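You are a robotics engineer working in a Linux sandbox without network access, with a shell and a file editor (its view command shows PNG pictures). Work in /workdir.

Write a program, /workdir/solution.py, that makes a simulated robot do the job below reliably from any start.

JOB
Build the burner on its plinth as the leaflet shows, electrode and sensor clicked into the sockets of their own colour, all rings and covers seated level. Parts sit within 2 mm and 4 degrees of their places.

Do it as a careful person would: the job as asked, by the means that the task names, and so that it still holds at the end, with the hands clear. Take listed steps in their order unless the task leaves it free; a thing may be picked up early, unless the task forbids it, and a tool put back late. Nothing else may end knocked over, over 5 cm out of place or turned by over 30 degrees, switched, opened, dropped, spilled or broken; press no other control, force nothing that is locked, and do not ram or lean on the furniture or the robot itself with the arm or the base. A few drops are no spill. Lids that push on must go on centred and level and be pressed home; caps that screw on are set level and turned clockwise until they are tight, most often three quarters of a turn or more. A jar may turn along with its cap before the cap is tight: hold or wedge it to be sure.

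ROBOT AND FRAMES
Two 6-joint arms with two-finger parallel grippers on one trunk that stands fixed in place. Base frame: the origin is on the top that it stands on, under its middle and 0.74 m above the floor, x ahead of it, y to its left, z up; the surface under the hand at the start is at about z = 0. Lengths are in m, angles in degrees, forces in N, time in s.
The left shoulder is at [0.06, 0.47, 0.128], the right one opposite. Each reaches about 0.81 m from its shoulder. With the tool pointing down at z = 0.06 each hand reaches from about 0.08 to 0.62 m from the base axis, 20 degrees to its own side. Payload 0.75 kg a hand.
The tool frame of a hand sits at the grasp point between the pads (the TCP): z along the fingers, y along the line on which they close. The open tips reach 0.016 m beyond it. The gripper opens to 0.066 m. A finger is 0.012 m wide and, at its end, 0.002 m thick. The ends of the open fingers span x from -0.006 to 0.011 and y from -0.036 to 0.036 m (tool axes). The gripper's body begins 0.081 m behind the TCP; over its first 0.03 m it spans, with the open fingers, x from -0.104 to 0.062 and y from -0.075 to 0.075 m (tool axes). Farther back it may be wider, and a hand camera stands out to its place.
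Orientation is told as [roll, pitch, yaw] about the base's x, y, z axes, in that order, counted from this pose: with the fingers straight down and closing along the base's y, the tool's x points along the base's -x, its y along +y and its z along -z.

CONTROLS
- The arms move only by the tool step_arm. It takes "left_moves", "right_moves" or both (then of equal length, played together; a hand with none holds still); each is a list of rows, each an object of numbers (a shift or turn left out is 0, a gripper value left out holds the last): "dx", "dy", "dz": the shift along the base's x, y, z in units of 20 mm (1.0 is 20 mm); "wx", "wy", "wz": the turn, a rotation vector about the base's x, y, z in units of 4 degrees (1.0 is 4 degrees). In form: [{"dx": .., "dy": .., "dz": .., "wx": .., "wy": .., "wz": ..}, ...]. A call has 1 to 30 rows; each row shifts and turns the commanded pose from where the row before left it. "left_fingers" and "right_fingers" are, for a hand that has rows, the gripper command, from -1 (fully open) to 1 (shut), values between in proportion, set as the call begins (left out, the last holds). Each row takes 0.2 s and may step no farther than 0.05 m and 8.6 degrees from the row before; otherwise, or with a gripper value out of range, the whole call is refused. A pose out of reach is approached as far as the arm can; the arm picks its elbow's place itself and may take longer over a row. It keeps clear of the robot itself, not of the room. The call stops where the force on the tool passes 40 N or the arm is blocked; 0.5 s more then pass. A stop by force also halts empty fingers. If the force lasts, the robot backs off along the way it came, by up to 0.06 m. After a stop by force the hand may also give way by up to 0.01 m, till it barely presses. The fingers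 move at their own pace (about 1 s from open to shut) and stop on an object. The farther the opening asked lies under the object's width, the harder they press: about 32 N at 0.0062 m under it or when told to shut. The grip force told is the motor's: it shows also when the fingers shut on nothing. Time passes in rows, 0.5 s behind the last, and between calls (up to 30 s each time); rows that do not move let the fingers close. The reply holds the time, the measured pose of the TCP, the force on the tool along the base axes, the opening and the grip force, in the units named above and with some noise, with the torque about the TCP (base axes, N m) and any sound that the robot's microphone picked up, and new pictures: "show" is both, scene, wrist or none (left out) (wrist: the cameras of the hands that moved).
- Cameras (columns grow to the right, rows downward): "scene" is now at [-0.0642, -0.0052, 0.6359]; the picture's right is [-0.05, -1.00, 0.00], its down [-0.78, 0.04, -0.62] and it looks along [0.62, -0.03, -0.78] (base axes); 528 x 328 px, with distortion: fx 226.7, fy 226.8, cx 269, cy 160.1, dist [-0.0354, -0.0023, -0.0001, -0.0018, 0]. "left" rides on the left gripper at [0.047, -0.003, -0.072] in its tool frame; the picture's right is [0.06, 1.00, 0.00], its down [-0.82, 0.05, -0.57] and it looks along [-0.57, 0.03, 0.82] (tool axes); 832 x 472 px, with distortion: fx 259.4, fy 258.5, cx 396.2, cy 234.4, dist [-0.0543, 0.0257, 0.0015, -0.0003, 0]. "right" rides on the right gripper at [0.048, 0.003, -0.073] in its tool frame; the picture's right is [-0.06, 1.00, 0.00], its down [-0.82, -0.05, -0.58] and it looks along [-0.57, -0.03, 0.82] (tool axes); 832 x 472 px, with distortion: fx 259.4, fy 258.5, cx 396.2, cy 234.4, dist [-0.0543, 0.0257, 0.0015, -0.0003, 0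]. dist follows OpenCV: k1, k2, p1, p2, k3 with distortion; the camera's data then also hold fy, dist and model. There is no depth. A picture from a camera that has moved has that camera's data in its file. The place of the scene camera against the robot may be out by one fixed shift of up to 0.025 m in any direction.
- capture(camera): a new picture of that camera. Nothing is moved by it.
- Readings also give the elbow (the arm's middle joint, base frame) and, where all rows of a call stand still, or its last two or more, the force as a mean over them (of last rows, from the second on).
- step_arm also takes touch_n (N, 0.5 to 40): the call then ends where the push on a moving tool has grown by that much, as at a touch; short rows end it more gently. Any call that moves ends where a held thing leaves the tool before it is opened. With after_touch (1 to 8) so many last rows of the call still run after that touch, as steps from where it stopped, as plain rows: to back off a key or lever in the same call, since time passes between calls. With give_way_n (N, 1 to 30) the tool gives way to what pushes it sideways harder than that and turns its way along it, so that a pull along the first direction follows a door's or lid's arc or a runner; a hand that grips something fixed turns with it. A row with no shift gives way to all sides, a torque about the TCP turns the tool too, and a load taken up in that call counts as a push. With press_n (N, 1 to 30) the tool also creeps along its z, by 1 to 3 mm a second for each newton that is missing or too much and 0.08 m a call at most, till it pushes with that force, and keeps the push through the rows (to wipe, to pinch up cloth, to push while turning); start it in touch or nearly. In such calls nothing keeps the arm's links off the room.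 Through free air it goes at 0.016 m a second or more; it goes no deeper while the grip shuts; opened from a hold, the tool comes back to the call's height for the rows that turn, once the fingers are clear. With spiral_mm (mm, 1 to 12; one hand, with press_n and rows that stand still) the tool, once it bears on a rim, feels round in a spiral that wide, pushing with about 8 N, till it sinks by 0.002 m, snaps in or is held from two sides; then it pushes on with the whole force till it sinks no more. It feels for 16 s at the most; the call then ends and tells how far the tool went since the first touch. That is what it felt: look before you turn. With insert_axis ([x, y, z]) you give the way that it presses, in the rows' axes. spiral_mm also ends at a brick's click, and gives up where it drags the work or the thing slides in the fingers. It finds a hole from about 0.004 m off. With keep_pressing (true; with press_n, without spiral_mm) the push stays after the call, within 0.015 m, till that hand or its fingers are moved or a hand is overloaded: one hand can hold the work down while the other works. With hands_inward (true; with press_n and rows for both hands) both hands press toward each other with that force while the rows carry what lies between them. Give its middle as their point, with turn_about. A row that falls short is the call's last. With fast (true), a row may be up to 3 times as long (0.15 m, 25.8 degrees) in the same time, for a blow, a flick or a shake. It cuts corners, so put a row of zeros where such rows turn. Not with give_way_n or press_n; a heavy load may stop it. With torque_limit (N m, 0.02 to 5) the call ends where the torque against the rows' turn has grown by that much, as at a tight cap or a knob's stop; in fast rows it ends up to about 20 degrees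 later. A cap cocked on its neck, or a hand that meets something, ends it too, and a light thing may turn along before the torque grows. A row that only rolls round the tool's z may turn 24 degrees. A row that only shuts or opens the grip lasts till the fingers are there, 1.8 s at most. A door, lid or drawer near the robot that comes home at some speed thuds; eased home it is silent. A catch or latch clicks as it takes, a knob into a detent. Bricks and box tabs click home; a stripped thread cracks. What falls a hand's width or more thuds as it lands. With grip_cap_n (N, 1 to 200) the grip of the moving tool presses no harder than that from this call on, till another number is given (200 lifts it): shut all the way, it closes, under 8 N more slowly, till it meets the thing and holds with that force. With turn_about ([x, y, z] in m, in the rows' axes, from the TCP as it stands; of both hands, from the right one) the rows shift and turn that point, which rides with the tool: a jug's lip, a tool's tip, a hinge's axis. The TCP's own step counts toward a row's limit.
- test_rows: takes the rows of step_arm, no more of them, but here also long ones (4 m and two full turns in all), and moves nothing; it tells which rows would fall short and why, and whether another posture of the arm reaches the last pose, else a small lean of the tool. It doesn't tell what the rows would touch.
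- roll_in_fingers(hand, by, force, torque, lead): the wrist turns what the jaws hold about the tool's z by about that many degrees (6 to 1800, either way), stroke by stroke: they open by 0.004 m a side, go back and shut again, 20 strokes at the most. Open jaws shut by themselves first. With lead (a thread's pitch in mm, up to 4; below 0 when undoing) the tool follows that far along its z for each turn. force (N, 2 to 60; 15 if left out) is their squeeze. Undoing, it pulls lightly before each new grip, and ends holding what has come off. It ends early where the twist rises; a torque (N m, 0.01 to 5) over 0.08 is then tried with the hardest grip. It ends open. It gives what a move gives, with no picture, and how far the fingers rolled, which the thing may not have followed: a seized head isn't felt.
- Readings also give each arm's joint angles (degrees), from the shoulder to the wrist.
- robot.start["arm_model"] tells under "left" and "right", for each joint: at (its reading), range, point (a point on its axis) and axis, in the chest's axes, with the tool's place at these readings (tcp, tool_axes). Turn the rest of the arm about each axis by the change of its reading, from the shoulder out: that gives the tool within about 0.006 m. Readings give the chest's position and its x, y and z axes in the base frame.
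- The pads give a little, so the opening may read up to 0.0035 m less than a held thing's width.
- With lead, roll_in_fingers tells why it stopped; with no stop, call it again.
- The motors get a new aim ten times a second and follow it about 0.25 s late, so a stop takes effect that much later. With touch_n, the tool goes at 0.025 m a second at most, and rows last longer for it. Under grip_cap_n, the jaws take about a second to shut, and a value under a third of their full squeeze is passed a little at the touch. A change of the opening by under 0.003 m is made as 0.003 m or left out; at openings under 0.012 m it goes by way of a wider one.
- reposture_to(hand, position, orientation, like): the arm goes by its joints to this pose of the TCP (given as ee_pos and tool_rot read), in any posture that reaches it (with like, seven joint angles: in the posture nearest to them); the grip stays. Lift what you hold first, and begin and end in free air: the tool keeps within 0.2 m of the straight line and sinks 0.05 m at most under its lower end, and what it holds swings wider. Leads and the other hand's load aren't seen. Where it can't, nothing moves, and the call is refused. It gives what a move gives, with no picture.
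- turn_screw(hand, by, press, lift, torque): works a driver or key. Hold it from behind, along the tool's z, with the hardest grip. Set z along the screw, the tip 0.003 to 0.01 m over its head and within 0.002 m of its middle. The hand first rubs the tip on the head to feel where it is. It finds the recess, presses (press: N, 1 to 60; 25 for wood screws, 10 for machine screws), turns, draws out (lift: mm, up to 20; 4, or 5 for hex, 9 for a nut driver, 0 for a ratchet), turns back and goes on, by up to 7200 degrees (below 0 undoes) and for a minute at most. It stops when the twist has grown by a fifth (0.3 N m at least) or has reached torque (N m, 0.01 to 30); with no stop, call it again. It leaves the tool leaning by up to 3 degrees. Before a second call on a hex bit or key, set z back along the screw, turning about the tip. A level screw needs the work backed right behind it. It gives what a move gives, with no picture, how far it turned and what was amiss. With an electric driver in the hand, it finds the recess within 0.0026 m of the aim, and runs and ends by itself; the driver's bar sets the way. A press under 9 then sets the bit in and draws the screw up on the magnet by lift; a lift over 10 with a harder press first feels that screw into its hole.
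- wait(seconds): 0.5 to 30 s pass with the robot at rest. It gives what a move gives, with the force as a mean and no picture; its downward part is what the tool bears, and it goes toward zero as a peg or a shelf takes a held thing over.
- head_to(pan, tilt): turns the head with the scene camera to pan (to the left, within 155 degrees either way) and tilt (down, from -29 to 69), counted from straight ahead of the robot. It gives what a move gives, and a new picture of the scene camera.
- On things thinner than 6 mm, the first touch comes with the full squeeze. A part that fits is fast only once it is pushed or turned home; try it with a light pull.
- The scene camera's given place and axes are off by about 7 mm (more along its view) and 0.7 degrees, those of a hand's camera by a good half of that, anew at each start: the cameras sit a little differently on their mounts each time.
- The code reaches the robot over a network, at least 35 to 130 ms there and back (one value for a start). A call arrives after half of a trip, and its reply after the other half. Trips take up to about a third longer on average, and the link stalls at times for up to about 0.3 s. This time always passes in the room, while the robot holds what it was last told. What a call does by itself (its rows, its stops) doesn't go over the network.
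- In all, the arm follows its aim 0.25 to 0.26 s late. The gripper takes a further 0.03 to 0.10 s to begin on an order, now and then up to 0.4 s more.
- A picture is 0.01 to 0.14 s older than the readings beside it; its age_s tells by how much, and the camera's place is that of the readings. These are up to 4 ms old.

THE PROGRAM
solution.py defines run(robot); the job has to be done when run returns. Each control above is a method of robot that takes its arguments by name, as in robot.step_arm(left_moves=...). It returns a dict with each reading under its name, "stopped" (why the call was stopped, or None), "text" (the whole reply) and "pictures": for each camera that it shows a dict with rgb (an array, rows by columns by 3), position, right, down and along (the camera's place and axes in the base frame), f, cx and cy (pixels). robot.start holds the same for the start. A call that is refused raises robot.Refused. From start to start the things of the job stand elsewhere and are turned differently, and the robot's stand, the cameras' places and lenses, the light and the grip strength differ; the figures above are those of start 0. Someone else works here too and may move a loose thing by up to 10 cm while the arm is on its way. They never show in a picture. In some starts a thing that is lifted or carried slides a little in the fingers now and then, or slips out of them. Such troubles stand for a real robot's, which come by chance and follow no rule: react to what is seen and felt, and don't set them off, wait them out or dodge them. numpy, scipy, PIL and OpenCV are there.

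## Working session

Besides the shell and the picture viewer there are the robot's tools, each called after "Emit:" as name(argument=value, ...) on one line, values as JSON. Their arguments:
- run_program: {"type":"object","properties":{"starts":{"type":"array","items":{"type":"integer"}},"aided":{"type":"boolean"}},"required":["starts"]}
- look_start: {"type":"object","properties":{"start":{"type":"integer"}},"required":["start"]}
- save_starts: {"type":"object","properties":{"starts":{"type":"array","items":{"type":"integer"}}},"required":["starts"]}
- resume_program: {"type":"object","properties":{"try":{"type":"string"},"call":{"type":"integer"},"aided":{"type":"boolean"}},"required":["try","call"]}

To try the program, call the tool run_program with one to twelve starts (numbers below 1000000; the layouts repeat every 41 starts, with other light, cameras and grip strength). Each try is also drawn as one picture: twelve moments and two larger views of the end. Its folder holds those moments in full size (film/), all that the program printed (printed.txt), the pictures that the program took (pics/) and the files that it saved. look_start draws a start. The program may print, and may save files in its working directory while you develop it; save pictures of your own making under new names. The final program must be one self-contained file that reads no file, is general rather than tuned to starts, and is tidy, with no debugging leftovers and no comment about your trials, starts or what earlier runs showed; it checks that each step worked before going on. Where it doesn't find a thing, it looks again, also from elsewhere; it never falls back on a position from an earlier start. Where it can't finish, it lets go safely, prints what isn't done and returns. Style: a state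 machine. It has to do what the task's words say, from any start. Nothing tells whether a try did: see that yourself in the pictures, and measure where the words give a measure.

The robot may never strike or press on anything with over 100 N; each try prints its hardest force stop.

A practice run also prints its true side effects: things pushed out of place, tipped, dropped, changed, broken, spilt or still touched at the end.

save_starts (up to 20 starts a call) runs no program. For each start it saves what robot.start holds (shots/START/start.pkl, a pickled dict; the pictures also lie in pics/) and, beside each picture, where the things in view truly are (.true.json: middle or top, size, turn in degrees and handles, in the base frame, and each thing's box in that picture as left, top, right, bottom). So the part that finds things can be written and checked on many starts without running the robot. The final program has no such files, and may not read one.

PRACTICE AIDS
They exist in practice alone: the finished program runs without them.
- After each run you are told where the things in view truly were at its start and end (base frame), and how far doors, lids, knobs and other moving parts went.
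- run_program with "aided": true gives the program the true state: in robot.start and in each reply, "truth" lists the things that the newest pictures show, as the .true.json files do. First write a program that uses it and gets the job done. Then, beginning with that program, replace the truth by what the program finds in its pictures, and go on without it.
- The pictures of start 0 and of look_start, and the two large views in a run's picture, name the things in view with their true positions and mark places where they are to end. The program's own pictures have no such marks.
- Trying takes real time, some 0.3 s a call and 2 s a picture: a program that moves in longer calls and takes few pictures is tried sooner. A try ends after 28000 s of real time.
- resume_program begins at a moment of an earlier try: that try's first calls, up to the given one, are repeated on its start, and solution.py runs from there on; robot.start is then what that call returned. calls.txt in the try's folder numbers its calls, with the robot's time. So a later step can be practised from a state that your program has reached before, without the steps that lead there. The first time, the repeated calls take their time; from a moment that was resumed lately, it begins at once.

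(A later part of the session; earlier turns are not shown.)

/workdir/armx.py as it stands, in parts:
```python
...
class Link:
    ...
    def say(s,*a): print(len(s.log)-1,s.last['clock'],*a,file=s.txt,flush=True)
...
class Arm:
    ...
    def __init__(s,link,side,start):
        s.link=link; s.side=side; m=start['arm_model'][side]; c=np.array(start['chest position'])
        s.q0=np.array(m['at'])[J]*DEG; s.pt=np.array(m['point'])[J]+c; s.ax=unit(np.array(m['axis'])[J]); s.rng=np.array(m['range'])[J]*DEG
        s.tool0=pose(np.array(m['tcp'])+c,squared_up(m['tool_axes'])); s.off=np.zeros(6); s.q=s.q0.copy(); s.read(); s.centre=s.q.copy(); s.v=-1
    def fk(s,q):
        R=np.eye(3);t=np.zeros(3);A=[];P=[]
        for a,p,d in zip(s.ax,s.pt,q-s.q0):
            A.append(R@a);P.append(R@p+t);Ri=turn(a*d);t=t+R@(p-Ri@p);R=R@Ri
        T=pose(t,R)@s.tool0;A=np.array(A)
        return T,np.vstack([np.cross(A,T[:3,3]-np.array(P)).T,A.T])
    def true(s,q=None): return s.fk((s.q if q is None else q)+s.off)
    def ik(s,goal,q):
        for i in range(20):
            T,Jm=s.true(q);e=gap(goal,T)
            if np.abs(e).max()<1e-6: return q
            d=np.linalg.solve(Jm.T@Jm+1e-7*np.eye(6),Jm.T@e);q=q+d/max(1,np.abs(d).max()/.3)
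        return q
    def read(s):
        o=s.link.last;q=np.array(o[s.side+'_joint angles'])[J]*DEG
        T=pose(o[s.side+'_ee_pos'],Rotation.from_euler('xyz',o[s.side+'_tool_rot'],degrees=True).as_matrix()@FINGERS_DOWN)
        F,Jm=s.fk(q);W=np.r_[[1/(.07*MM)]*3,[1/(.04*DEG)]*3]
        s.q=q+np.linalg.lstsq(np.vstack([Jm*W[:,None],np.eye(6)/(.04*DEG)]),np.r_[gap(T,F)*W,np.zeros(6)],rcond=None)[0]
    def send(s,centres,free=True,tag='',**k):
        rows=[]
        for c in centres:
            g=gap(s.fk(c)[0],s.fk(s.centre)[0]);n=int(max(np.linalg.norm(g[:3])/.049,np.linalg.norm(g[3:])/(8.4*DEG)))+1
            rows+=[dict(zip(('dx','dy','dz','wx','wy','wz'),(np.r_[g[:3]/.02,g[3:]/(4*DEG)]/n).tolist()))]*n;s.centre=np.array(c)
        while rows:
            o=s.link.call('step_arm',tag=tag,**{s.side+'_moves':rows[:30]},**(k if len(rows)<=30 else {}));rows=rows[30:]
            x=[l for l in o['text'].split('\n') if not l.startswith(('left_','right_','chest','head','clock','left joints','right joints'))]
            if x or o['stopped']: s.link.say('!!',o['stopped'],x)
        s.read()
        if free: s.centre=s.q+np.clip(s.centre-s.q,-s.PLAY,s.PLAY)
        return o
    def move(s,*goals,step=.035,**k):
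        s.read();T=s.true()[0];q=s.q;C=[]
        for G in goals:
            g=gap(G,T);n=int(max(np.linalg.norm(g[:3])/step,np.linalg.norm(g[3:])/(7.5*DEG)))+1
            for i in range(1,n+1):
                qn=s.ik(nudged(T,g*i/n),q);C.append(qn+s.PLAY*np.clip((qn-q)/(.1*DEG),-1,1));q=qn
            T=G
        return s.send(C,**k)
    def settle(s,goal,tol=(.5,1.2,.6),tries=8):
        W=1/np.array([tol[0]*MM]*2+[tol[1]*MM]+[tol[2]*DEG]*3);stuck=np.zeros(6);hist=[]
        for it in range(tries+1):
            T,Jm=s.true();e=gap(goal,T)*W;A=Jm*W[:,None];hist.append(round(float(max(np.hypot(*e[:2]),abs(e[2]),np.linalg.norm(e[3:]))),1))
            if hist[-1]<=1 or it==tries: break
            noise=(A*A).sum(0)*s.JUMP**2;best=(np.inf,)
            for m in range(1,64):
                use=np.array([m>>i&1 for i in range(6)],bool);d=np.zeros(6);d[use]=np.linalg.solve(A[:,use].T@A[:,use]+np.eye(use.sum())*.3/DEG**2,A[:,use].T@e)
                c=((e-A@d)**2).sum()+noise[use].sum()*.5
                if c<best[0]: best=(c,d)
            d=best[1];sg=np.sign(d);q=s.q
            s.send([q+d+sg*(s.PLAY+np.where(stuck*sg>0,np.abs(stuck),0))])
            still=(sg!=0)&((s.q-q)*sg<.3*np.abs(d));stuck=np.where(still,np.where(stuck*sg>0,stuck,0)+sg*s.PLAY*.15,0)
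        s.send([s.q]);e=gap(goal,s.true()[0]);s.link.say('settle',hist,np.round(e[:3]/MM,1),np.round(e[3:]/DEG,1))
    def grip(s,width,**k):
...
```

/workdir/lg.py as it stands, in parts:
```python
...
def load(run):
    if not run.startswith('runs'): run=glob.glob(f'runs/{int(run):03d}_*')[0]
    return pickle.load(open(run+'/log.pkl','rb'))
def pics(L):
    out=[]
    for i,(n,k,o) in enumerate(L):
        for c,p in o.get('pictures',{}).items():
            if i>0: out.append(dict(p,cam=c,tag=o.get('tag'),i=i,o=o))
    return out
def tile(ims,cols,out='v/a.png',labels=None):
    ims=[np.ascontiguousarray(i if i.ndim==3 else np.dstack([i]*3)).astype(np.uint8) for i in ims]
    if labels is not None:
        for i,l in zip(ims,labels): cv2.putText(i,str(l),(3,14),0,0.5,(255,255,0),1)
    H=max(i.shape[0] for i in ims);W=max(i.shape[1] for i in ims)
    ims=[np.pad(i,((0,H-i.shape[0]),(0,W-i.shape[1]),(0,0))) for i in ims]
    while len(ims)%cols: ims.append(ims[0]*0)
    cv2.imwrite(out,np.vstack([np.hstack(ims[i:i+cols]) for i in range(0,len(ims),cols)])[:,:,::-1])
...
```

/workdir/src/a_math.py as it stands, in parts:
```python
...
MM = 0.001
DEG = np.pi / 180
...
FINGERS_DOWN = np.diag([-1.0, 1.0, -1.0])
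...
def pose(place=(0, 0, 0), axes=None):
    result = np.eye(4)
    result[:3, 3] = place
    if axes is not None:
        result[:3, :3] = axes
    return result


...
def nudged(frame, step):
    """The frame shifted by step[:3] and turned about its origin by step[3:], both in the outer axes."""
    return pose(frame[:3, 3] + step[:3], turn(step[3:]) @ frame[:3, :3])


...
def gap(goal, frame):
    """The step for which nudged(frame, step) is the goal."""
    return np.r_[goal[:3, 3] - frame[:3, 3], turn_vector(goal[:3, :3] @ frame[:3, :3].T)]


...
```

```bash
cd /workdir && cat ex5.py && cat lg.py && cat geo.py && cat g_pl2.py && cat an3.py
```

```text
def run(robot):
    d=Link(robot);L=Arm(d,'left',robot.start);R=Arm(d,'right',robot.start)
    R.off=np.array([1.51,0.27,-0.27,-3.47,-0.79,-0.81])*DEG
    C=lambda n:np.array(d.T[n]['centre'])
    H=lambda p,y,pt=0:hand_pose(p,y*DEG,pt*DEG)
    park={L:H([.28,.36,.25],0),R:H([.28,-.36,.25],0)}
    def show(A,B,name,p,yaw,pre,syaw,cen):
        sg=1 if A is L else -1
        A.move(H([p[0],p[1],.12],yaw));A.grip(pre);A.settle(H([p[0],p[1],.10],yaw),(2,3,1));A.pic('over '+name)
        A.move(H(p,yaw),step=.015);A.settle(H(p,yaw));A.pic('at '+name);A.grip(0);A.pic('shut '+name);T=A.true()[0]
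        A.move(H([p[0],p[1],.15],yaw),step=.02);A.pic('held '+name)
        S=H([.33,.0+sg*.03,.22],syaw);A.move(S);A.settle(S,(2,3,1))
        c=carry(S,cen);vy=sg*70;u=np.array([np.cos(vy*DEG),np.sin(vy*DEG),0]);far=.075 if abs(cen[1])>.02 else .045
        for dz in(.03,-.02):
            B.move(H(c-u*(far+.06)+UP*dz,vy,-75));B.move(H(c-u*far+UP*dz,vy,-75));B.pic('side '+name)
        A.pic('held2 '+name)
        B.move(H(c-u*(far+.15)+UP*.03,vy,-75))
        A.move(H([p[0],p[1],.13],yaw));A.move(shifted(T,UP*.02),step=.02);A.settle(shifted(T,UP*.01));A.move(T,step=.005);A.settle(T);A.grip(pre);A.move(H([p[0],p[1],.15],yaw),step=.02);A.grip(.066);A.pic('after '+name)
    try:
        R.move(park[R])
        for x,z,yaw,pt in((.3,.15,0,0),(.3,.1,-60,0),(.3,.1,-140,0),(.3,.1,30,0),(.28,.1,-50,-25),(.31,.1,-50,20)):
            L.move(H([x,-.02,z],yaw,pt));L.settle(H([x,-.02,z],yaw,pt));L.pic('plinth')
        L.move(park[L])
        c=C('spark electrode');show(R,L,'pin',[c[0],c[1],.047],0,.03,20,[0,0,.015])
        c=C('small brass crown');show(R,L,'crown',[c[0],c[1],.036],30,.066,20,[0,0,.015])
        c=C('small black cover');show(R,L,'cover',[c[0],c[1],.031],0,.066,20,[0,0,.01])
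        c=C('black cover ring');R.move(H([c[0],c[1],.08],0));R.pic('x');c=C('black cover ring');show(R,L,'black',[c[0],c[1]-.052,.031],0,.045,20,[0,.052,.01])
        L.move(park[L]);R.move(park[R])
        c=C('mixing tube');show(L,R,'tube',[c[0],c[1],.036],0,.06,-20,[0,0,.018])
        c=C('brass flame ring');show(L,R,'brass',[c[0],c[1]+.054,.033],0,.045,-20,[0,-.054,.012])
        c=C('spoked burner head');show(L,R,'head',[c[0],c[1]+.051,.035],0,.04,-20,[0,-.051,.012])
    finally:
        d.save()
import pickle,numpy as np,cv2,glob
def load(run):
    if not run.startswith('runs'): run=glob.glob(f'runs/{int(run):03d}_*')[0]
    return pickle.load(open(run+'/log.pkl','rb'))
def pics(L):
    out=[]
    for i,(n,k,o) in enumerate(L):
        for c,p in o.get('pictures',{}).items():
            if i>0: out.append(dict(p,cam=c,tag=o.get('tag'),i=i,o=o))
    return out
def tile(ims,cols,out='v/a.png',labels=None):
    ims=[np.ascontiguousarray(i if i.ndim==3 else np.dstack([i]*3)).astype(np.uint8) for i in ims]
    if labels is not None:
        for i,l in zip(ims,labels): cv2.putText(i,str(l),(3,14),0,0.5,(255,255,0),1)
    H=max(i.shape[0] for i in ims);W=max(i.shape[1] for i in ims)
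    ims=[np.pad(i,((0,H-i.shape[0]),(0,W-i.shape[1]),(0,0))) for i in ims]
    while len(ims)%cols: ims.append(ims[0]*0)
    cv2.imwrite(out,np.vstack([np.hstack(ims[i:i+cols]) for i in range(0,len(ims),cols)])[:,:,::-1])
def crop(im,u,v,w,h,sc,rot=True):
    M=np.array([[sc,0,w*sc/2-u*sc],[0,sc,h*sc/2-v*sc]],float)
    o=cv2.warpAffine(im,M,(int(w*sc),int(h*sc)),flags=cv2.INTER_CUBIC)
    return o[::-1,::-1] if rot else o
# development tool: multi-view geometry measurement
import numpy as np, cv2
from scipy.spatial.transform import Rotation as Rot
from scipy.optimize import least_squares
from scipy.ndimage import map_coordinates
from lg import *
np.set_printoptions(precision=2,suppress=True,linewidth=170)
def T4(R,t):
    T=np.eye(4);T[:3,:3]=R;T[:3,3]=t;return T
def camT(p):
    R=Rot.from_matrix(np.array([p['right'],p['down'],p['along']]).T).as_matrix(); return T4(R,p['position'])
def objT(c,yaw,z=None):
    return T4(Rot.from_euler('z',yaw,degrees=True).as_matrix(),[c[0],c[1],c[2] if z is None else z])
def proj(p,Pc):
    x=Pc[...,0]/Pc[...,2];y=Pc[...,1]/Pc[...,2];k1,k2,p1,p2,k3=p['dist'];r2=x*x+y*y;d=1+r2*(k1+r2*(k2+r2*k3))
    return np.stack([p['f']*(x*d+2*p1*x*y+p2*(r2+2*x*x))+p['cx'],p['fy']*(y*d+p1*(r2+2*y*y)+2*p2*x*y)+p['cy']],-1)
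def ray(p,uv):
    K=np.array([[p['f'],0,p['cx']],[0,p['fy'],p['cy']],[0,0,1]])
    n=cv2.undistortPointsIter(np.array(uv,float).reshape(-1,1,2),K,np.array(p['dist'],float),None,None,(3,50,1e-9)).reshape(-1,2)
    return np.c_[n,np.ones(len(n))]
def ap(T,P): return P@T[:3,:3].T+T[:3,3]
def pert(T,v):
    return T@T4(Rot.from_rotvec(v[3:]).as_matrix(),v[:3])
def inside(prof,r,z):
    res=np.zeros(r.shape,bool); n=len(prof)
    for i in range(n):
        (r1,z1),(r2,z2)=prof[i],prof[(i+1)%n]
        if z1!=z2: res^=((z1>z)!=(z2>z))&(r<(r2-r1)*(z-z1)/(z2-z1)+r1)
    return res
def hidden(bodies,P,eye):
    d=eye-P; d/=np.linalg.norm(d,axis=1)[:,None]
    s=np.r_[np.arange(.0012,.012,.0008),np.arange(.012,.13,.002)]
    Q=P[:,None]+d[:,None]*s[None,:,None]; h=np.zeros(len(P),bool)
    for (cx,cy),prof in bodies:
        h|=inside(prof,np.hypot(Q[...,0]-cx,Q[...,1]-cy),Q[...,2]).any(1)
    return h
def circ(cx,cy,r,z,n):
    a=np.arange(n)*2*np.pi/n
    return np.c_[cx+r*np.cos(a),cy+r*np.sin(a),np.full(n,z)],np.c_[-np.sin(a),np.cos(a),np.zeros(n)]
def line(a,b,n):
    a=np.array(a,float);b=np.array(b,float);s=(np.arange(n)+.5)/n
    return a+s[:,None]*(b-a),np.tile((b-a)/np.linalg.norm(b-a),(n,1))
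def pn(p,T,P,Tn):
    uv=proj(p,ap(T,P)); t=proj(p,ap(T,P+1e-4*Tn))-uv; t/=np.linalg.norm(t,axis=1)[:,None]+1e-12
    return uv,np.c_[t[:,1],-t[:,0]]
def samp(im,uv):
    return cv2.remap(im,uv[...,0].astype(np.float32),uv[...,1].astype(np.float32),cv2.INTER_CUBIC,borderMode=cv2.BORDER_REPLICATE)
def search(p,uv,n,rng):
    if 'im' not in p: p['im']=cv2.GaussianBlur(p['rgb'].astype(np.float32),(0,0),0.5)
    s=np.arange(-rng-1,rng+1.01,.25); t=np.c_[-n[:,1],n[:,0]]
    pr=sum(samp(p['im'],uv[:,None]+n[:,None]*s[None,:,None]+k*t[:,None]) for k in(-1.5,-.5,.5,1.5))/4
    g=np.linalg.norm(pr[:,4:]-pr[:,:-4],axis=2); s=s[2:-2]
    pk=np.zeros_like(g); pk[:,1:-1]=np.where((g[:,1:-1]>g[:,2:])&(g[:,1:-1]>=g[:,:-2]),g[:,1:-1],0)
    i=np.argmax(np.sqrt(pk)*np.exp(-.5*(s/rng)**2),1).clip(1,len(s)-2); k=np.arange(len(uv))
    a,b,c=g[k,i-1],g[k,i],g[k,i+1]
    return s[i]+.25*np.clip(.5*(a-c)/(a-2*b+c-1e-9),-1,1),pk[k,i]
def fingermask(p):
    if 'fm' not in p:
        v=cv2.GaussianBlur(p['rgb'].max(2),(0,0),1.5); m=(v<p.get('thr',55)).astype(np.uint8)
        m=cv2.morphologyEx(m,cv2.MORPH_OPEN,np.ones((9,9)))
        n,l=cv2.connectedComponents(m); keep=set(l[-60:,:250].ravel())|set(l[-60:,-250:].ravel())|set(l[280:,0])|set(l[280:,-1]); keep.discard(0)
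        m=np.isin(l,list(keep)).astype(np.uint8); m[:160]=0
        p['fm']=cv2.dilate(m,np.ones((13,13)))>0
    return p['fm']
def visible(p,T,P,bodies):
    Pc=ap(T,P);uv=proj(p,Pc);H,W=p['rgb'].shape[:2]
    ok=(Pc[:,2]>.02)&(uv[:,0]>4)&(uv[:,0]<W-5)&(uv[:,1]>4)&(uv[:,1]<H-5)&(np.abs(Pc[:,0])<1.9*Pc[:,2])&(np.abs(Pc[:,1])<1.2*Pc[:,2])
    if p['cam']!='scene': ok[ok]&=~fingermask(p)[uv[ok,1].astype(int),uv[ok,0].astype(int)]
    return ok&~hidden(bodies,P,np.linalg.inv(T)[:3,3])
def coarse(p,T,P,Tn,bodies,rng=36):
    im=cv2.GaussianBlur(p['rgb'].astype(np.float32),(0,0),1.2); gx=cv2.Sobel(im,5,1,0)/8;gy=cv2.Sobel(im,5,0,1)/8
    m=np.linalg.norm(np.dstack([gx,gy]),axis=2)+4
    xx=(gx*gx).sum(2)/m**2;yy=(gy*gy).sum(2)/m**2;xy=(gx*gy).sum(2)/m**2
    C=np.pad(xx-yy,rng+2);S=np.pad(2*xy,rng+2);best=(-9,)
    ok=visible(p,T,P,bodies);P=P[ok];Tn=Tn[ok]
    for sc in np.arange(.88,1.13,.02):
      for rz in (-3,0,3):
        T1=T.copy();T1[:3,3]*=sc;T1=pert(T1,np.r_[0,0,0,0,0,np.radians(rz)]);uv,n=pn(p,T1,P,Tn);acc=0
        for (u,v),(a,b) in zip(np.round(uv).astype(int),n):
            if 0<=u<832 and 0<=v<472: acc=acc+C[v+2:v+2*rng+3,u+2:u+2*rng+3]*(a*a-b*b)+S[v+2:v+2*rng+3,u+2:u+2*rng+3]*2*a*b
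        j=np.unravel_index(acc.argmax(),acc.shape)
        if acc.max()>best[0]: best=(acc.max(),T1,np.array([j[1]-rng,j[0]-rng]),uv.mean(0))
    _,T1,sh,c=best; a,b=ray(p,[c,c+sh]);a/=np.linalg.norm(a);b/=np.linalg.norm(b)
    return T4(Rot.from_rotvec(np.cross(a,b)).as_matrix(),[0,0,0])@T1
def ba(views,Ts,model,par,free,rngs=(4,3,2,1.5,1.5),fixpose=False):
    """model(par)->(list of (P,T), bodies); par in mm"""
    for rng in rngs:
        F,B=model(par);P=np.vstack([f[0] for f in F]);Tn=np.vstack([f[1] for f in F]);obs=[]
        gid=np.concatenate([[i]*len(f[0]) for i,f in enumerate(F)])
        for p,T in zip(views,Ts):
            ok=np.where(visible(p,T,P,B))[0];uv,n=pn(p,T,P[ok],Tn[ok]);d,g=search(p,uv,n,rng);k=g>5
            obs.append((ok[k],(uv+n*d[:,None])[k],n[k],np.sqrt(np.minimum(g[k],30)/30)))
        def res(x):
            q=dict(par);q.update(zip(free,x[:len(free)]));P=np.vstack([f[0] for f in model(q)[0]]);r=[]
            for j,(p,T,(ok,uv,n,w)) in enumerate(zip(views,Ts,obs)):
                v=x[len(free)+6*j:][:6]*np.r_[[1e-3]*3,[.01]*3]
                r.append(((proj(p,ap(pert(T,v),P[ok]))-uv)*n).sum(1)*w)
            return np.concatenate(r+[(x[:len(free)]-[par[k] for k in free])*.3,x[len(free):]*(100 if fixpose else .02)])
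        s=least_squares(res,np.r_[[par[k] for k in free],np.zeros(6*len(views))],loss='soft_l1',f_scale=.3,max_nfev=15)
        par=dict(par);par.update(zip(free,s.x[:len(free)]))
        Ts=[pert(T,s.x[len(free)+6*j:][:6]*np.r_[[1e-3]*3,[.01]*3]) for j,T in enumerate(Ts)]
    print('med res',np.median(np.abs(s.fun)).round(3),{k:round(float(par[k]),2) for k in free})
    return Ts,par
def overlay(p,T,model,par,w,h,sc,c=(0,0,0)):
    F,B=model(par);P=np.vstack([f[0] for f in F]);ok=visible(p,T,P,B);uv=proj(p,ap(T,P[ok]));u,v=proj(p,ap(T,np.array(c,float)))
    im=np.ascontiguousarray(crop(p['rgb'],u,v,w,h,sc,False))
    for a in uv: cv2.circle(im,(int(((a[0]-u+w/2)*sc)*16),int(((a[1]-v+h/2)*sc)*16)),14,(0,255,255),-1,cv2.LINE_AA,4)
    return im[::-1,::-1]
from geo import *
from g_pl import model
import pickle
Ts,par=pickle.load(open('pl.pkl','rb'))
P=pics(load('7'));V=[P[i] for i in(1,2,3,4,5,6,7,10)]
k=100/102.5
for n in par: par[n]=45+(par[n]-45)*k if n[0]=='z' else par[n]*k
par.update(Ri=52,Ri2=50.3,zc=43,a=100,b=96,zb=28,zp=30,zf=31)
O=objT([.3,-.02,0],-90);F,B=model(par)
E=T4(Rot.from_rotvec([-.5,-3.3,3],degrees=True).as_matrix(),[0,0,0])
def fix(p):
    C=camT(p);C[:3,:3]=E[:3,:3]@C[:3,:3];C[:3,3]+=[-.0025,.004,-.003];return np.linalg.inv(C)@O
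Ts=[coarse(p,fix(p),np.vstack([f[0] for f in F]),np.vstack([f[1] for f in F]),B,12) for p in V]
Ts,par=ba(V,Ts,model,par,[],(4,3,3))
Ts,par=ba(V,Ts,model,par,[k for k in par if k not in('a','zt')],(4,3,3,2,2,1.5,1.5,1.5))
pickle.dump((Ts,par),open('pl2.pkl','wb'))
for p,T in zip(V,Ts):
    C=O@np.linalg.inv(T);C0=camT(p);print(1000*(C[:3,3]-C0[:3,3]),Rot.from_matrix(C[:3,:3]@C0[:3,:3].T).as_rotvec(degrees=True))
tile([overlay(V[0],Ts[0],model,par,330,200,2.5,(0,0.03,.04)),overlay(V[6],Ts[6],model,par,275,166,3,(0,0,.04)),overlay(V[6],Ts[6],model,par,110,66,7.5,(-.01,0.01,.04)),overlay(V[2],Ts[2],model,par,138,83,6,(-.01,0.01,.04))],2)
from geo import *
from base import Kin,rpy,J
import pickle
Ts,par=pickle.load(open('pl2.pkl','rb'))
L=load('7');P=pics(L);V=[P[i] for i in(1,2,3,4,5,6,7,10)];h='right';K=Kin(L[0][2],h)
O=objT([.3,-.02,0],-90)
D=[]
for p,T in zip(V,Ts):
    s=p['o']['state'];q=np.radians(np.array(s[h+'_joint angles'])[J]);q=K.ik(s[h+'_ee_pos'],rpy(s[h+'_tool_rot']),q)
    M=np.linalg.inv(T4(rpy(s[h+'_tool_rot']),s[h+'_ee_pos']))@camT(p);print(np.degrees(q),M[:3,3]*1000,Rot.from_matrix(M[:3,:3]).as_rotvec(degrees=True))
    D.append((q,M,O@np.linalg.inv(T)))
def res(x):
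    r=[]
    for q,M,C in D:
        p,R,_=K.fk(q+np.radians(x[:6]));E=T4(R,p)@pert(M,np.r_[x[6:9]/1000,np.radians(x[9:12])])
        r+=[(E[:3,3]-C[:3,3])*1000,Rot.from_matrix(E[:3,:3]@C[:3,:3].T).as_rotvec(degrees=True)*3]
    return np.concatenate(r+[x[:6]*.05,x[6:9]*.05,x[9:12]*1])
s=least_squares(res,np.zeros(12));print(s.x);print(s.fun[:48].reshape(-1,6)/[1,1,1,3,3,3])
```

```bash
cd /workdir && cat g_pl.py && ls start0/pics runs/007_start35 runs/009_start35 && cat shots/35/pics/000_scene.true.json | head -c 3500; cat survey.py
```

```text
from geo import *
import pickle
par=dict(R=60,Ri=51.5,Ri2=50,zc=43.5,zt=45,zp=31,zf=31,r=18,ri=12,ri2=10.5,zc2=43.5,zh=45,s=7,si=3,s2=7,si2=3,zs=45,zs2=45,wx=-34,wy=0,cx=0,cy=34,a=100,b=95,zb=30)
def model(q):
    m={k:v/1000 for k,v in q.items()};g=type('o',(),m);F=[]
    for r,z,n in((g.R,g.zt,90),(g.Ri,g.zt,80),(g.Ri2,g.zc,80),(g.R,g.zp,90),(g.Ri2,g.zf,80),(g.r,g.zh,40),(g.ri,g.zh,30),(g.r,g.zf,40)): F.append(circ(0,0,r,z,n))
    for x,y,s,si,zs in((g.wx,g.wy,g.s,g.si,g.zs),(g.cx,g.cy,g.s2,g.si2,g.zs2)):
        F+=[circ(x,y,s,zs,24),circ(x,y,si,zs,12),circ(x,y,s,g.zf,24)]
    for a,z in((g.a,g.zb),(g.b,g.zp)):
        c=[(a,a,z),(-a,a,z),(-a,-a,z),(a,-a,z)]
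        F+=[line(c[i],c[(i+1)%4],30) for i in range(4)]
    B=[((0,0),[(g.R,0.02),(g.R,g.zt),(g.Ri,g.zt),(g.Ri2,g.zc),(g.Ri2,0.02)]),((0,0),[(g.r,.02),(g.r,g.zh),(g.ri,g.zh),(g.ri,.02)]),((g.wx,g.wy),[(g.s,.02),(g.s,g.zs),(-1,g.zs),(-1,.02)]),((g.cx,g.cy),[(g.s2,.02),(g.s2,g.zs2),(-1,g.zs2),(-1,.02)])]
    return F,B
if __name__=='__main__':
    P=pics(load('7'));V=[P[i] for i in(1,2,3,4,5,6,7,10)]
    O=objT([.3,-.02,0],-90);F,B=model(par)
    Ts=[coarse(p,np.linalg.inv(camT(p))@O,np.vstack([f[0] for f in F]),np.vstack([f[1] for f in F]),B) for p in V]
    Ts,par=ba(V,Ts,model,par,[],(8,6,4))
    Ts,par=ba(V,Ts,model,par,[k for k in par if k not in('R','zt')],(6,5,4,3,2,1.5,1.5))
    pickle.dump((Ts,par),open('pl.pkl','wb'))
    for p,T in zip(V,Ts):
        C=O@np.linalg.inv(T);C0=camT(p);print(1000*(C[:3,3]-C0[:3,3]),Rot.from_matrix(C[:3,:3]@C0[:3,:3].T).as_rotvec(degrees=True))
    tile([overlay(V[i],Ts[i],model,par,330,240,2.5,(0,0,.04)) for i in(0,2,5,6)],2)
runs/007_start35:
calls.txt
film
film.png
log.pkl
pics
printed.txt
solution.py

runs/009_start35:
calls.txt
film
film.png
log.pkl
notes.txt
pics
printed.txt
solution.py

start0/pics:
000_left.json
000_left.png
000_right.json
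000_right.png
000_scene.json
000_scene.png
{"time_s": 0.0, "things": [{"name": "burner plinth", "centre": [0.3, -0.02, 0.023], "size": [0.2, 0.2, 0.045], "yaw": -90.0, "tilt": 0, "foot_top_z": [0.0, 0.045], "box": [224, 155, 304, 228]}, {"name": "mixing tube", "centre": [0.161, 0.04, 0.017], "size": [0.027, 0.027, 0.034], "yaw": -127.0, "tilt": 0, "foot_top_z": [0.0, 0.034], "box": [234, 232, 247, 247]}, {"name": "spoked burner head", "centre": [0.41, 0.2, 0.023], "size": [0.12, 0.12, 0.022], "yaw": -50.0, "tilt": 0, "foot_top_z": [0.012, 0.034], "box": [162, 145, 204, 180]}, {"name": "brass flame ring", "centre": [0.3, 0.325, 0.019], "size": [0.12, 0.12, 0.014], "yaw": -90.0, "tilt": 0, "foot_top_z": [0.012, 0.026], "box": [108, 179, 156, 221]}, {"name": "black cover ring", "centre": [0.42, -0.24, 0.019], "size": [0.125, 0.125, 0.013], "yaw": 99.0, "tilt": 0, "foot_top_z": [0.012, 0.025], "box": [309, 133, 350, 165]}, {"name": "small brass crown", "centre": [0.313, -0.357, 0.022], "size": [0.044, 0.044, 0.019], "yaw": -111.0, "tilt": 0, "foot_top_z": [0.012, 0.031], "box": [369, 165, 387, 182]}, {"name": "small black cover", "centre": [0.284, -0.188, 0.02], "size": [0.049, 0.049, 0.015], "yaw": -108.0, "tilt": 0, "foot_top_z": [0.012, 0.027], "box": [313, 180, 332, 196]}, {"name": "spark electrode", "centre": [0.435, -0.385, 0.036], "size": [0.01, 0.01, 0.045], "yaw": -90.0, "tilt": 0, "foot_top_z": [0.013, 0.058], "box": [371, 133, 377, 142]}, {"name": "flame sensor", "centre": [0.375, -0.385, 0.036], "size": [0.01, 0.01, 0.045], "yaw": -90.0, "tilt": 0, "foot_top_z": [0.013, 0.058], "box": [378, 149, 384, 157]}, {"name": "burner parts board", "centre": [0.34, -0.3, 0.012], "size": [0.286, 0.306, 0.023], "yaw": -90.0, "tilt": 0, "foot_top_z": [0.0, 0.023], "box": [298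, 128, 424, 225]}, {"name": "burner leaflet", "centre": [0.615, 0.055, 0.133], "size": [0.42, 0.193, 0.265], "yaw": -88.0, "tilt": 0, "foot_top_z": [0.0, 0.265], "box": [145, 30, 297, 142]}, {"name": "burner ring board", "centre": [0.34, 0.26, 0.006], "size": [0.286, 0.306, 0.012], "yaw": -90.0, "tilt": 0, "foot_top_z": [0.0, 0.012], "box": [92, 141, 214, 246]}, {"name": "teal t-shirt", "centre": [0.245, -0.648, 0.022], "corners": [[0.129, -0.704, 0.005], [0.263, -0.759, 0.015], [0.34, -0.645, 0.016], [0.214, -0.542, 0.01]], "top_z": 0.065, "own_corners": [[0.268, -0.699, 0.003], [0.239, -0.644, 0.002], [0.307, -0.616, 0.001], [0.13, -0.692, 0.001]], "lies_open": 0.22, "neck": [0.21, -0.603, 0.002], "box": [446, 156, 522, 223]}]}import json,glob,pickle,os
from collections import defaultdict
D=defaultdict(list)
for s in range(41):
    if not os.path.exists(f'shots/{s}'): continue
    th={}
    for c in ('scene','left','right'):
        for t in json.load(open(f'shots/{s}/pics/000_{c}.true.json'))['things']:
            th[t['name']]=t
    for n,t in th.items(): D[n].append((s,t))
for n,l in D.items():
    print('==',n,len(l))
    if len(l)>20:
        print('  sizes',set(tuple(t.get('size',())) for s,t in l))
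        print('  ',' '.join(f"{s}:({t['centre'][0]:.3f},{t['centre'][1]:.3f},{t['centre'][2]:.3f},{t.get('yaw',0):.0f})" for s,t in l))
    else:
        print('  ',' '.join(f"{s}:({t['centre'][0]:.3f},{t['centre'][1]:.3f},{t['centre'][2]:.3f}) {t.get('size')}" for s,t in l))
```

View /workdir/start0/pics/000_scene.png

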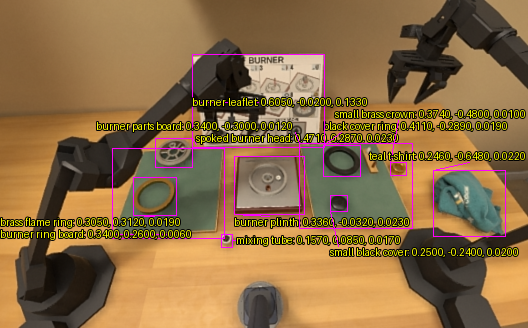

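```bash
cd /workdir && python -c "
from lg import *
P=pics(load('7'))
tile([P[i]['rgb'][::-1,::-1] for i in (1,7,11,14,17,23)],2,labels=[1,7,11,14,17,23])
"
```

```text
(no output)
```

View /workdir/v/a.png

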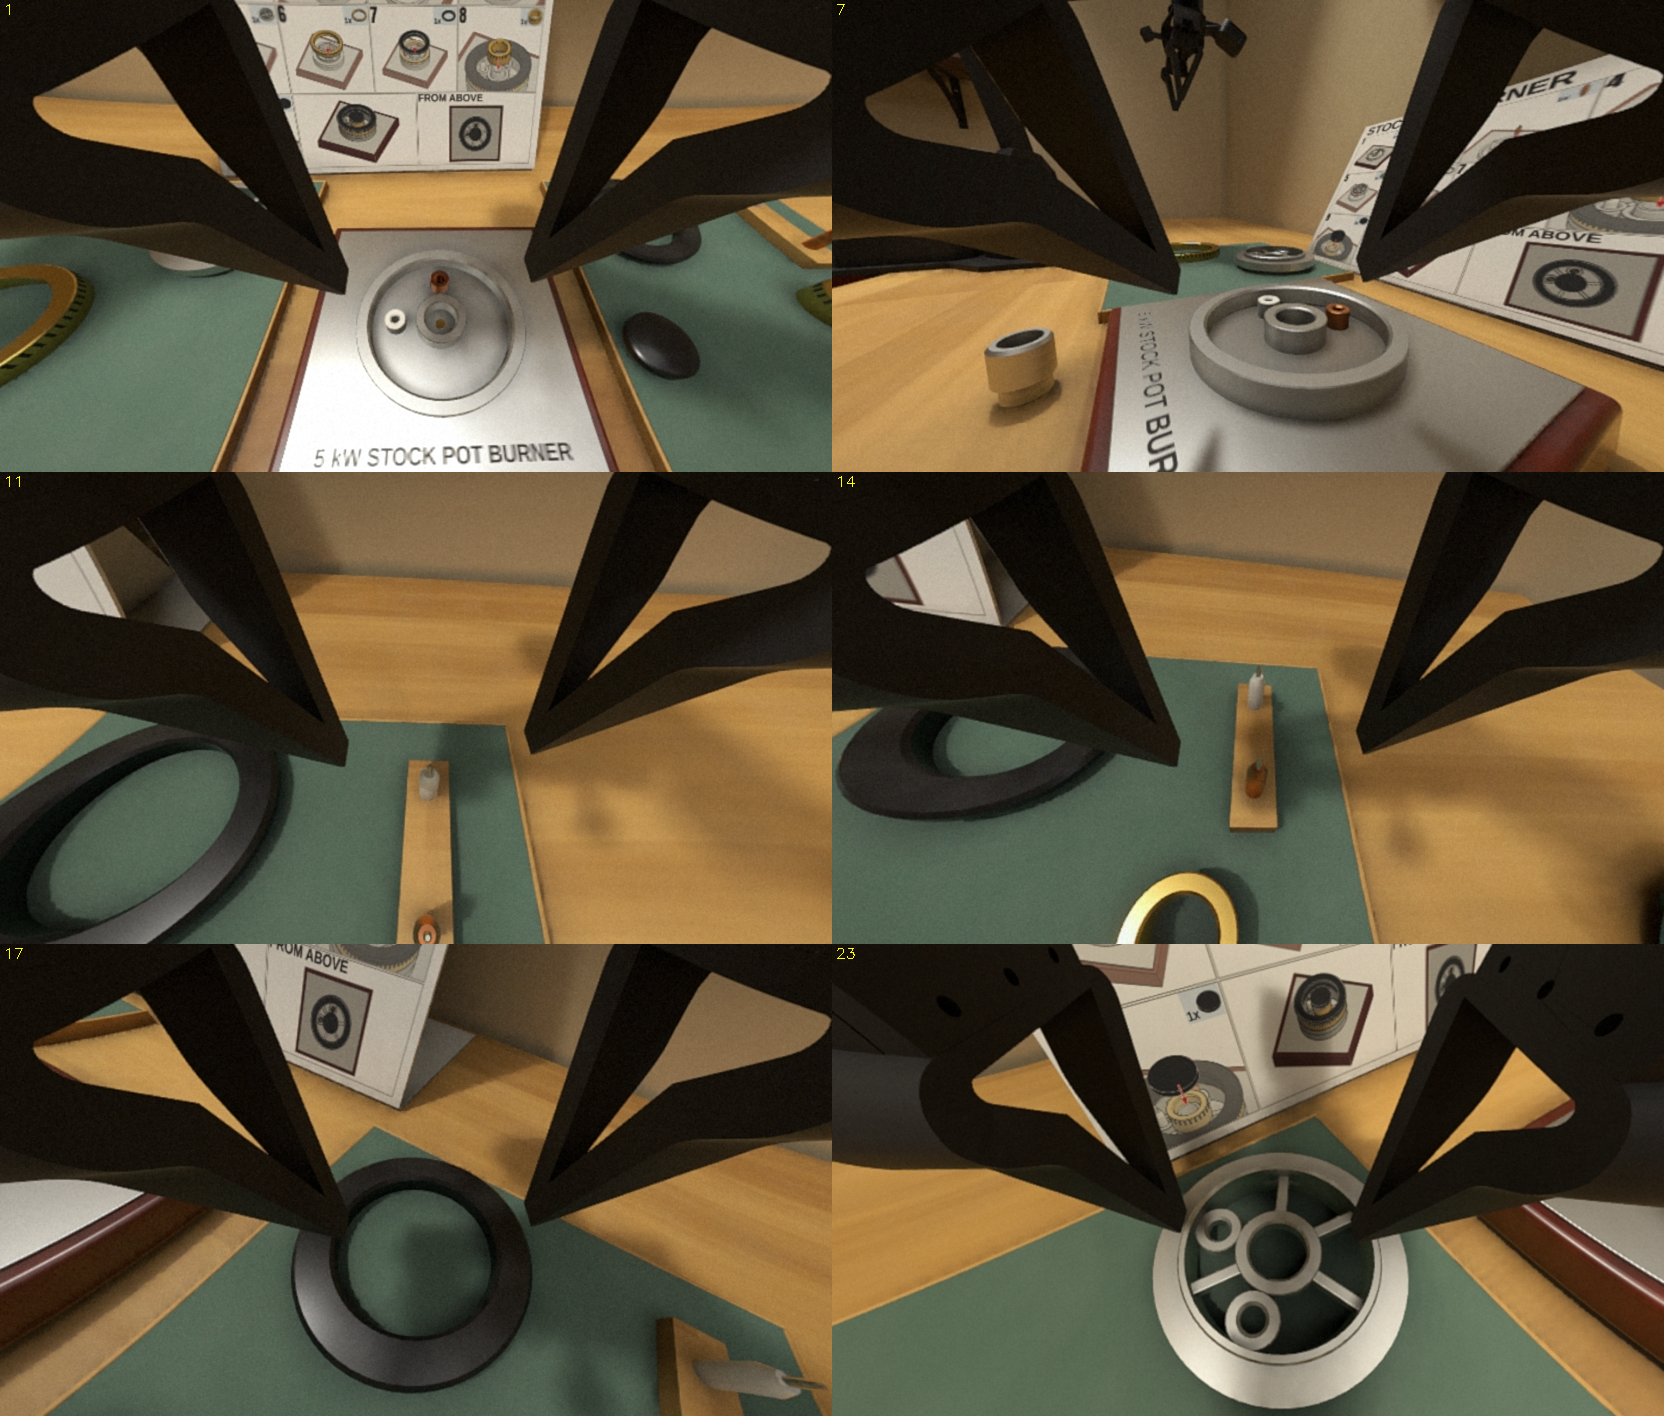

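```bash
cd /workdir && cat an4.py && cat base.py | head -40 && cat > an6.py <<'EOF'
import sys
exec(open('src/a_math.py').read()); exec(open('armx.py').read())
from lg import load
np.set_printoptions(precision=2,suppress=True,linewidth=170)
L=load(sys.argv[1]);side=sys.argv[2]
class K: pass
k=K();k.last=L[0][2];A=Arm(k,side,L[0][2])
cmd=pose(A.fk(A.q)[0][:3,3],FINGERS_DOWN);c=A.ik(cmd,A.q)
print('start',A.q/DEG,(A.q-c)/DEG)
for n,kw,o in L[1:]:
    rows=kw.get(side+'_moves')
    if not rows: continue
    c0=c
    for r in rows:
        cmd=nudged(cmd,np.r_[[r.get(a,0)*.02 for a in('dx','dy','dz')],[r.get(a,0)*4*DEG for a in('wx','wy','wz')]]);c=A.ik(cmd,c)
    k.last=o;A.read()
    if np.abs(c-c0).max()>float(sys.argv[3])*DEG: print(np.round(c/DEG).astype(int),''.join('+' if x>0 else '-' for x in c-c0),(A.q-c)/DEG,np.round(gap(A.fk(A.q)[0],cmd)[:3]/MM,1),o['stopped'] or '')
EOF
python an6.py 7 right 8 | head -60; python an6.py 9 left 8
```

```text
import sys
exec(open('src/a_math.py').read());exec(open('armx.py').read())
from lg import load
np.set_printoptions(precision=2,suppress=True,linewidth=200,floatmode='fixed',sign=' ')
class FL: pass
def series(run,h):
    L=load(run);l=FL();l.last=L[0][2];A=Arm(l,h,l.last);C=A.fk(A.q)[0];out=[]
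    for i,(n,k,o) in enumerate(L):
        if h+'_ee_pos' not in o: continue
        for r in k.get(h+'_moves',[]): C=nudged(C,np.array([r.get(a,0) for a in('dx','dy','dz','wx','wy','wz')])*np.r_[[.02]*3,[4*DEG]*3])
        l.last=o;A.read();out.append((i,A.ik(C,A.q)/DEG,A.q/DEG,len(k.get(h+'_moves',[])),o))
    return out
if __name__=='__main__':
    S=series(sys.argv[1],sys.argv[2])
    for a,b in zip(S,S[1:]):
        if int(sys.argv[3])<=b[0]<=int(sys.argv[4]): print(b[0],b[3],'dc',np.clip(b[1]-a[1],-9,9),'dq',np.clip(b[2]-a[2],-9,9),'c-q',b[1]-b[2])
import numpy as np, pickle, cv2, time
from scipy.spatial.transform import Rotation as Rot
R0=np.diag([-1.0,1.0,-1.0])
def rpy(a): return Rot.from_euler('xyz',a,degrees=True).as_matrix()@R0
J=[0,1,3,4,5,6]
class Kin:
    def __init__(s,start,h):
        m=start['arm_model'][h]; c=np.array(start['chest position'])
        s.q0=np.radians(np.array(m['at'])[J]); s.pt=np.array(m['point'])[J]+c; s.ax=np.array(m['axis'])[J]; s.ax/=np.linalg.norm(s.ax,axis=1)[:,None]
        s.p0=np.array(m['tcp'])+c; s.R0=Rot.from_matrix(np.array(m['tool_axes']).T).as_matrix()
    def fk(s,q):
        R=np.eye(3);t=np.zeros(3);A=[];P=[]
        for a,p,d in zip(s.ax,s.pt,q-s.q0):
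            A.append(R@a);P.append(R@p+t)
            Ri=Rot.from_rotvec(a*d).as_matrix(); t=t+R@(p-Ri@p); R=R@Ri
        p=R@s.p0+t;A=np.array(A)
        return p,R@s.R0,np.vstack([np.cross(A,p-np.array(P)).T,A.T])
    def ik(s,p,R,q):
        q=q.copy()
        for i in range(20):
            pp,RR,Jm=s.fk(q); e=np.r_[p-pp,Rot.from_matrix(R@RR.T).as_rotvec()]
            q+=np.linalg.solve(Jm,e)
            if np.abs(e).max()<1e-8: break
        return q
class D:
    def __init__(s,robot):
        s.r=robot; s.last=robot.start; s.log=[('start',{},robot.start)]; s.t0=time.time()
        s.T={t['name']:t for t in robot.start.get('truth',[])}
    def call(s,name,tag='',**k):
        o=getattr(s.r,name)(**k); o['tag']=tag; o['wall']=time.time()-s.t0; s.log.append((name,k,o))
        if 'left_ee_pos' in o: s.last=o
        for t in o.get('truth',[]): s.T[t['name']]=t
        return o
    def pose(s,h): return np.array(s.last[h+'_ee_pos']),rpy(s.last[h+'_tool_rot'])
    def rows(s,dp,dr,step=0.03,astep=6):
        n=max(1,int(np.ceil(max(np.linalg.norm(dp)/step,np.linalg.norm(dr)/astep))))
        return [dict(dx=dp[0]/n/.02,dy=dp[1]/n/.02,dz=dp[2]/n/.02,wx=dr[0]/n/4,wy=dr[1]/n/4,wz=dr[2]/n/4) for _ in range(n)]
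    def go(s,h,p,R,pic=None,step=0.03,n=1,**k):
        for i in range(n):
            p0,Ra=s.pose(h)
start [27.91 -5.36 90.91  0.07 95.2  27.79] [-0.03  0.47 -0.51  0.05  0.76 -0.12]
[46  3 82  0 94 46] ++---+ [-0.1  -0.04  0.15  0.1   0.71 -0.42] [-1.9 -2.4 -0.5] 
[64 30 61  0 89 64] ++---+ [ 0.    0.2  -0.05  0.02  0.75 -0.16] [-1.1 -2.1 -1.5] 
[61 33 67  0 79 61] -+++-- [ 0.11 -0.22 -0.26 -0.06  0.79  0.06] [-1.4 -0.9  3.2] 
[62 34 66  0 80  2] ++-++- [-0.27 -0.03  0.35  0.22  0.49 -0.25] [-0.1 -3.6 -1.5] 
[ 62  34  66   1  79 -58] --++-- [-0.15  0.66 -0.14 -0.02  1.02  0.17] [-0.3 -3.6 -5.2] 
[ 62  35  63   0  84 112] -+-+++ [ 0.02  0.14 -0.12 -0.41  0.98 -0.21] [-0.3 -3.2 -0.5] 
[62 15 98  2 43  0] --++-- [-0.36  1.67 -0.3   0.32  0.86 -0.44] [  0.9  -3.  -13.7] 
[ 64   2 127 -36   5  38] +-+--+ [ -0.83   0.93  -0.32  11.16   0.81 -11.41] [ 3.5 -3.6 -8.3] 
[  45    7  128   90   31 -117] -++++- [  17.96   -4.12   -0.86 -109.11  -26.22  136.94] [-23.4  19.6   6.6] 
[  32   18  117   75   59 -129] -+--+- [ 30.78 -15.49  10.31 -86.95 -54.64 141.18] [-48.4  42.7  16.2] 
[  41   11  136  117   43 -154] +-++-- [  21.76   -8.07   -9.14 -124.62  -38.63  162.22] [-22.6  38.4  24.9] 
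[  61   11  147  180   46 -189] +++++- [   1.97   -8.35  -19.19 -194.99  -42.44  205.67] [ 4.8 33.7 33.8] 
[  61    0  145  180   34 -189] +--+-- [   2.24   -2.55  -21.04 -186.54  -21.85  197.2 ] [ 2.7 30.7 23.7] 
[  61   28   71  180  -78 -189] -+---+ [   1.35   26.52  -53.9  -178.98  197.76  190.66] [-2.4 27.1 33.5] 
[  60   39   65  180  -81 -189] -+---+ [   1.51   18.95  -49.53 -178.8   202.16  190.58] [-7.1 23.1 76.6] 
[  60   48   58  179  -85 -189] -+---+ [   1.66   12.11  -43.63 -178.66  207.21  190.54] [-11.6  18.8 108.2] 
[  11   12  110  178  -54 -177] --+-++ [   2.1    -3.62  -12.6  -178.25  130.35  189.59] [-8.6 17.6 84. ] 
[  11   15  114  178  -45 -177] ++++++ [   1.97   -7.23   -9.61 -177.86  110.95  189.25] [-10.8  16.7  89. ] 
[ -11   15  147  301  -38 -350] --+++- [   5.01  -23.37   -3.12 -225.13   66.96  244.4 ] [-11.2  17.4  89.9] 
[  35   16  143  436  -42 -397] ++-+-- [   2.39  -21.47   -3.86 -324.04    0.28  326.08] [-14.7  14.4  92.8] 
[  13   10  125  538  -41 -534] ---+-- [   5.2   -12.24   -5.27 -362.61  -17.13  376.7 ] [-12.1  18.5  90.8] 
[  10   11  122  543  -48 -542] -+-+-- [   7.8   -12.98   -3.24 -367.53  -13.    384.24] [-11.2  21.2  89. ] 
[ -15    5  153  634  -33 -691] --+++- [  31.79  -13.37  -24.06 -458.34  -14.08  523.87] [19.8 45.7 95.5] 
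[ -42   31  146  617  -70 -742] -+---- [  59.39  -41.88  -13.4  -441.21   27.88  571.63] [ 46.2  69.1 101.3] 
[ -51   70  160  640 -100 -815] -+++-- [  98.41  -84.07  -12.7  -525.07   52.4   750.67] [ 48.4  69.2 109.4] 
[ -52   54  170  640  -96 -808] --++++ [  99.98  -75.43  -27.31 -514.01   41.82  726.14] [ 44.4  66.4 100. ] 
[  -1   18  131  615  -63 -692] +---++ [  35.02   -9.81  -33.62 -439.93   -6.25  525.14] [ 32.   49.1 101.5] 
[   2   36  118  611  -66 -692] ++---+ [  32.43  -21.65  -22.18 -435.16   -1.52  520.95] [ 25.2  41.6 133.6] 
[   3   45  110  608  -70 -690] ++---+ [  31.78  -28.28  -14.65 -432.94    3.65  517.42] [ 21.9  37.8 149.6] 
[  -2   51  115  617  -77 -724] -+++-- [  36.17  -47.6     7.26 -441.25   46.9   551.62] [ 21.7  41.6 141.6] 
[  -3   37  121  615  -80 -716] --+--+ [  37.12  -40.5    -5.22 -439.12   36.1   543.7 ] [ 20.1  42.7 133.3] 
[ -21   29  130  589  -81 -697] --+--+ [  55.    -33.64  -14.42 -413.63   35.75  524.45] [ 96.8 143.  133.5] 
[ -39   42  126  563  -77 -684] -+--++ [  73.02  -46.75   -9.47 -387.97   29.14  510.66] [163.8 232.3 196.1] 
[ -54   56  114  541  -78 -666] -+---+ [  85.69  -63.29    8.35 -365.5    25.7   491.05] [200.8 286.7 235.4] 
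[ -69   53  109  530  -89 -684] -+---- [ 101.5   -64.68   12.43 -354.31   31.58  508.39] [252.8 348.  230.3] 
[ -80   70   87  521  -96 -700] -+---- [ 111.95  -84.4    39.67 -345.86   43.58  524.71] [296.9 402.2 285. ] 
[ -87   87   58  514 -108 -716] -+---- [ 118.09 -103.58   71.58 -338.62   58.3   540.97] [335.5 451.  333.6] 
[ -90   76   99  507  -84 -687] --+-++ [ 141.05  -77.3     8.75 -332.01   13.83  530.16] [340.4 428.8 335.2] 
[ -91   92   86  506  -85 -682] -+---+ [ 143.23  -88.52   23.74 -330.17   19.88  526.09] [345.3 423.  373.4] 
[ -91  102   74  504  -90 -680] -+---+ [ 144.4   -96.33   37.01 -329.     27.34  524.79] [347.2 420.  392.2] 
[ -96  107   64  500  -95 -706] -+---- [ 156.93 -112.67   70.31 -342.99   61.29  573.76] [345.5 418.  381.7] 
[-100   86   51  521 -131 -689] ---+-+ [ 138.51 -104.54   62.52 -345.16   52.95  540.9 ] [335.3 460.5 335.2] 
start [ 55.15  35.89  37.44   0.02 107.51  55.  ] [ 0.01  1.11 -1.95 -0.02  1.66 -0.1 ]
[64 43 40  0 97 64] +++--+ [-0.01 -0.37 -0.37  0.02  1.38 -0.11] [-1.7  3.5  5.5] 
[63 43 49  1 88  3] -+++-- [-0.05 -0.57 -0.03  0.58  1.    0.21] [-2.8  2.1  5.7] 
[ 64  42  49   1  88 -76] --+++- [-0.07  0.54 -1.78  0.49  2.62  0.19] [-2.3  2.2  4.2] 
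[64 46 40  0 96 94] -+-+++ [ 0.18 -0.65  0.29 -0.29  0.69 -0.09] [-2.   2.5  4.9] 
[68 22 85 -8 48 21] +-+--- [ 0.06  1.5  -0.6   0.55  1.69 -0.3 ] [ -2.5   2.2 -12.7] 
```

```bash
cd /workdir && python - <<'EOF'
s=open('armx.py').read()
s=s.replace("s.centre=s.q.copy(); s.v=-1","s.centre=s.q.copy(); T=s.fk(s.q)[0]; s.cmd=pose(T[:3,3],FINGERS_DOWN); s.lag=gap(T,s.cmd)")
s=s.replace("g=gap(s.fk(c)[0],s.fk(s.centre)[0]);n=","new=nudged(s.fk(c)[0],-s.lag);g=gap(new,s.cmd);s.cmd=new;n=")
s=s.replace("if free: s.centre=s.q+np.clip(s.centre-s.q,-s.PLAY,s.PLAY)","if free: s.centre=s.q+np.clip(s.centre-s.q,-s.PLAY,s.PLAY);s.lag=gap(s.fk(s.centre)[0],s.cmd)")
s=s.replace("        return s.send(C,**k)\n","        o=s.send(C,**k);e=gap(T,s.true()[0]);s.link.say('move',s.side[0],np.round(T[:3,3],3),np.round(e[:3]/MM,1),np.round(e[3:]/DEG,1),np.round(s.lag[:3]/MM,1),np.round(s.lag[3:]/DEG,1));return o\n")
s=s.replace("s.send([s.q]);e=gap(goal","e=gap(goal")
open('armx.py','w').write(s)
s=open('ex5.py').read()
s=s.replace("(.31,.1,-50,20)","(.31,.1,-50,8)")
open('ex5.py','w').write(s)
EOF
cat src/a_math.py armx.py ex5.py > solution.py
```

```text
(no output)
```

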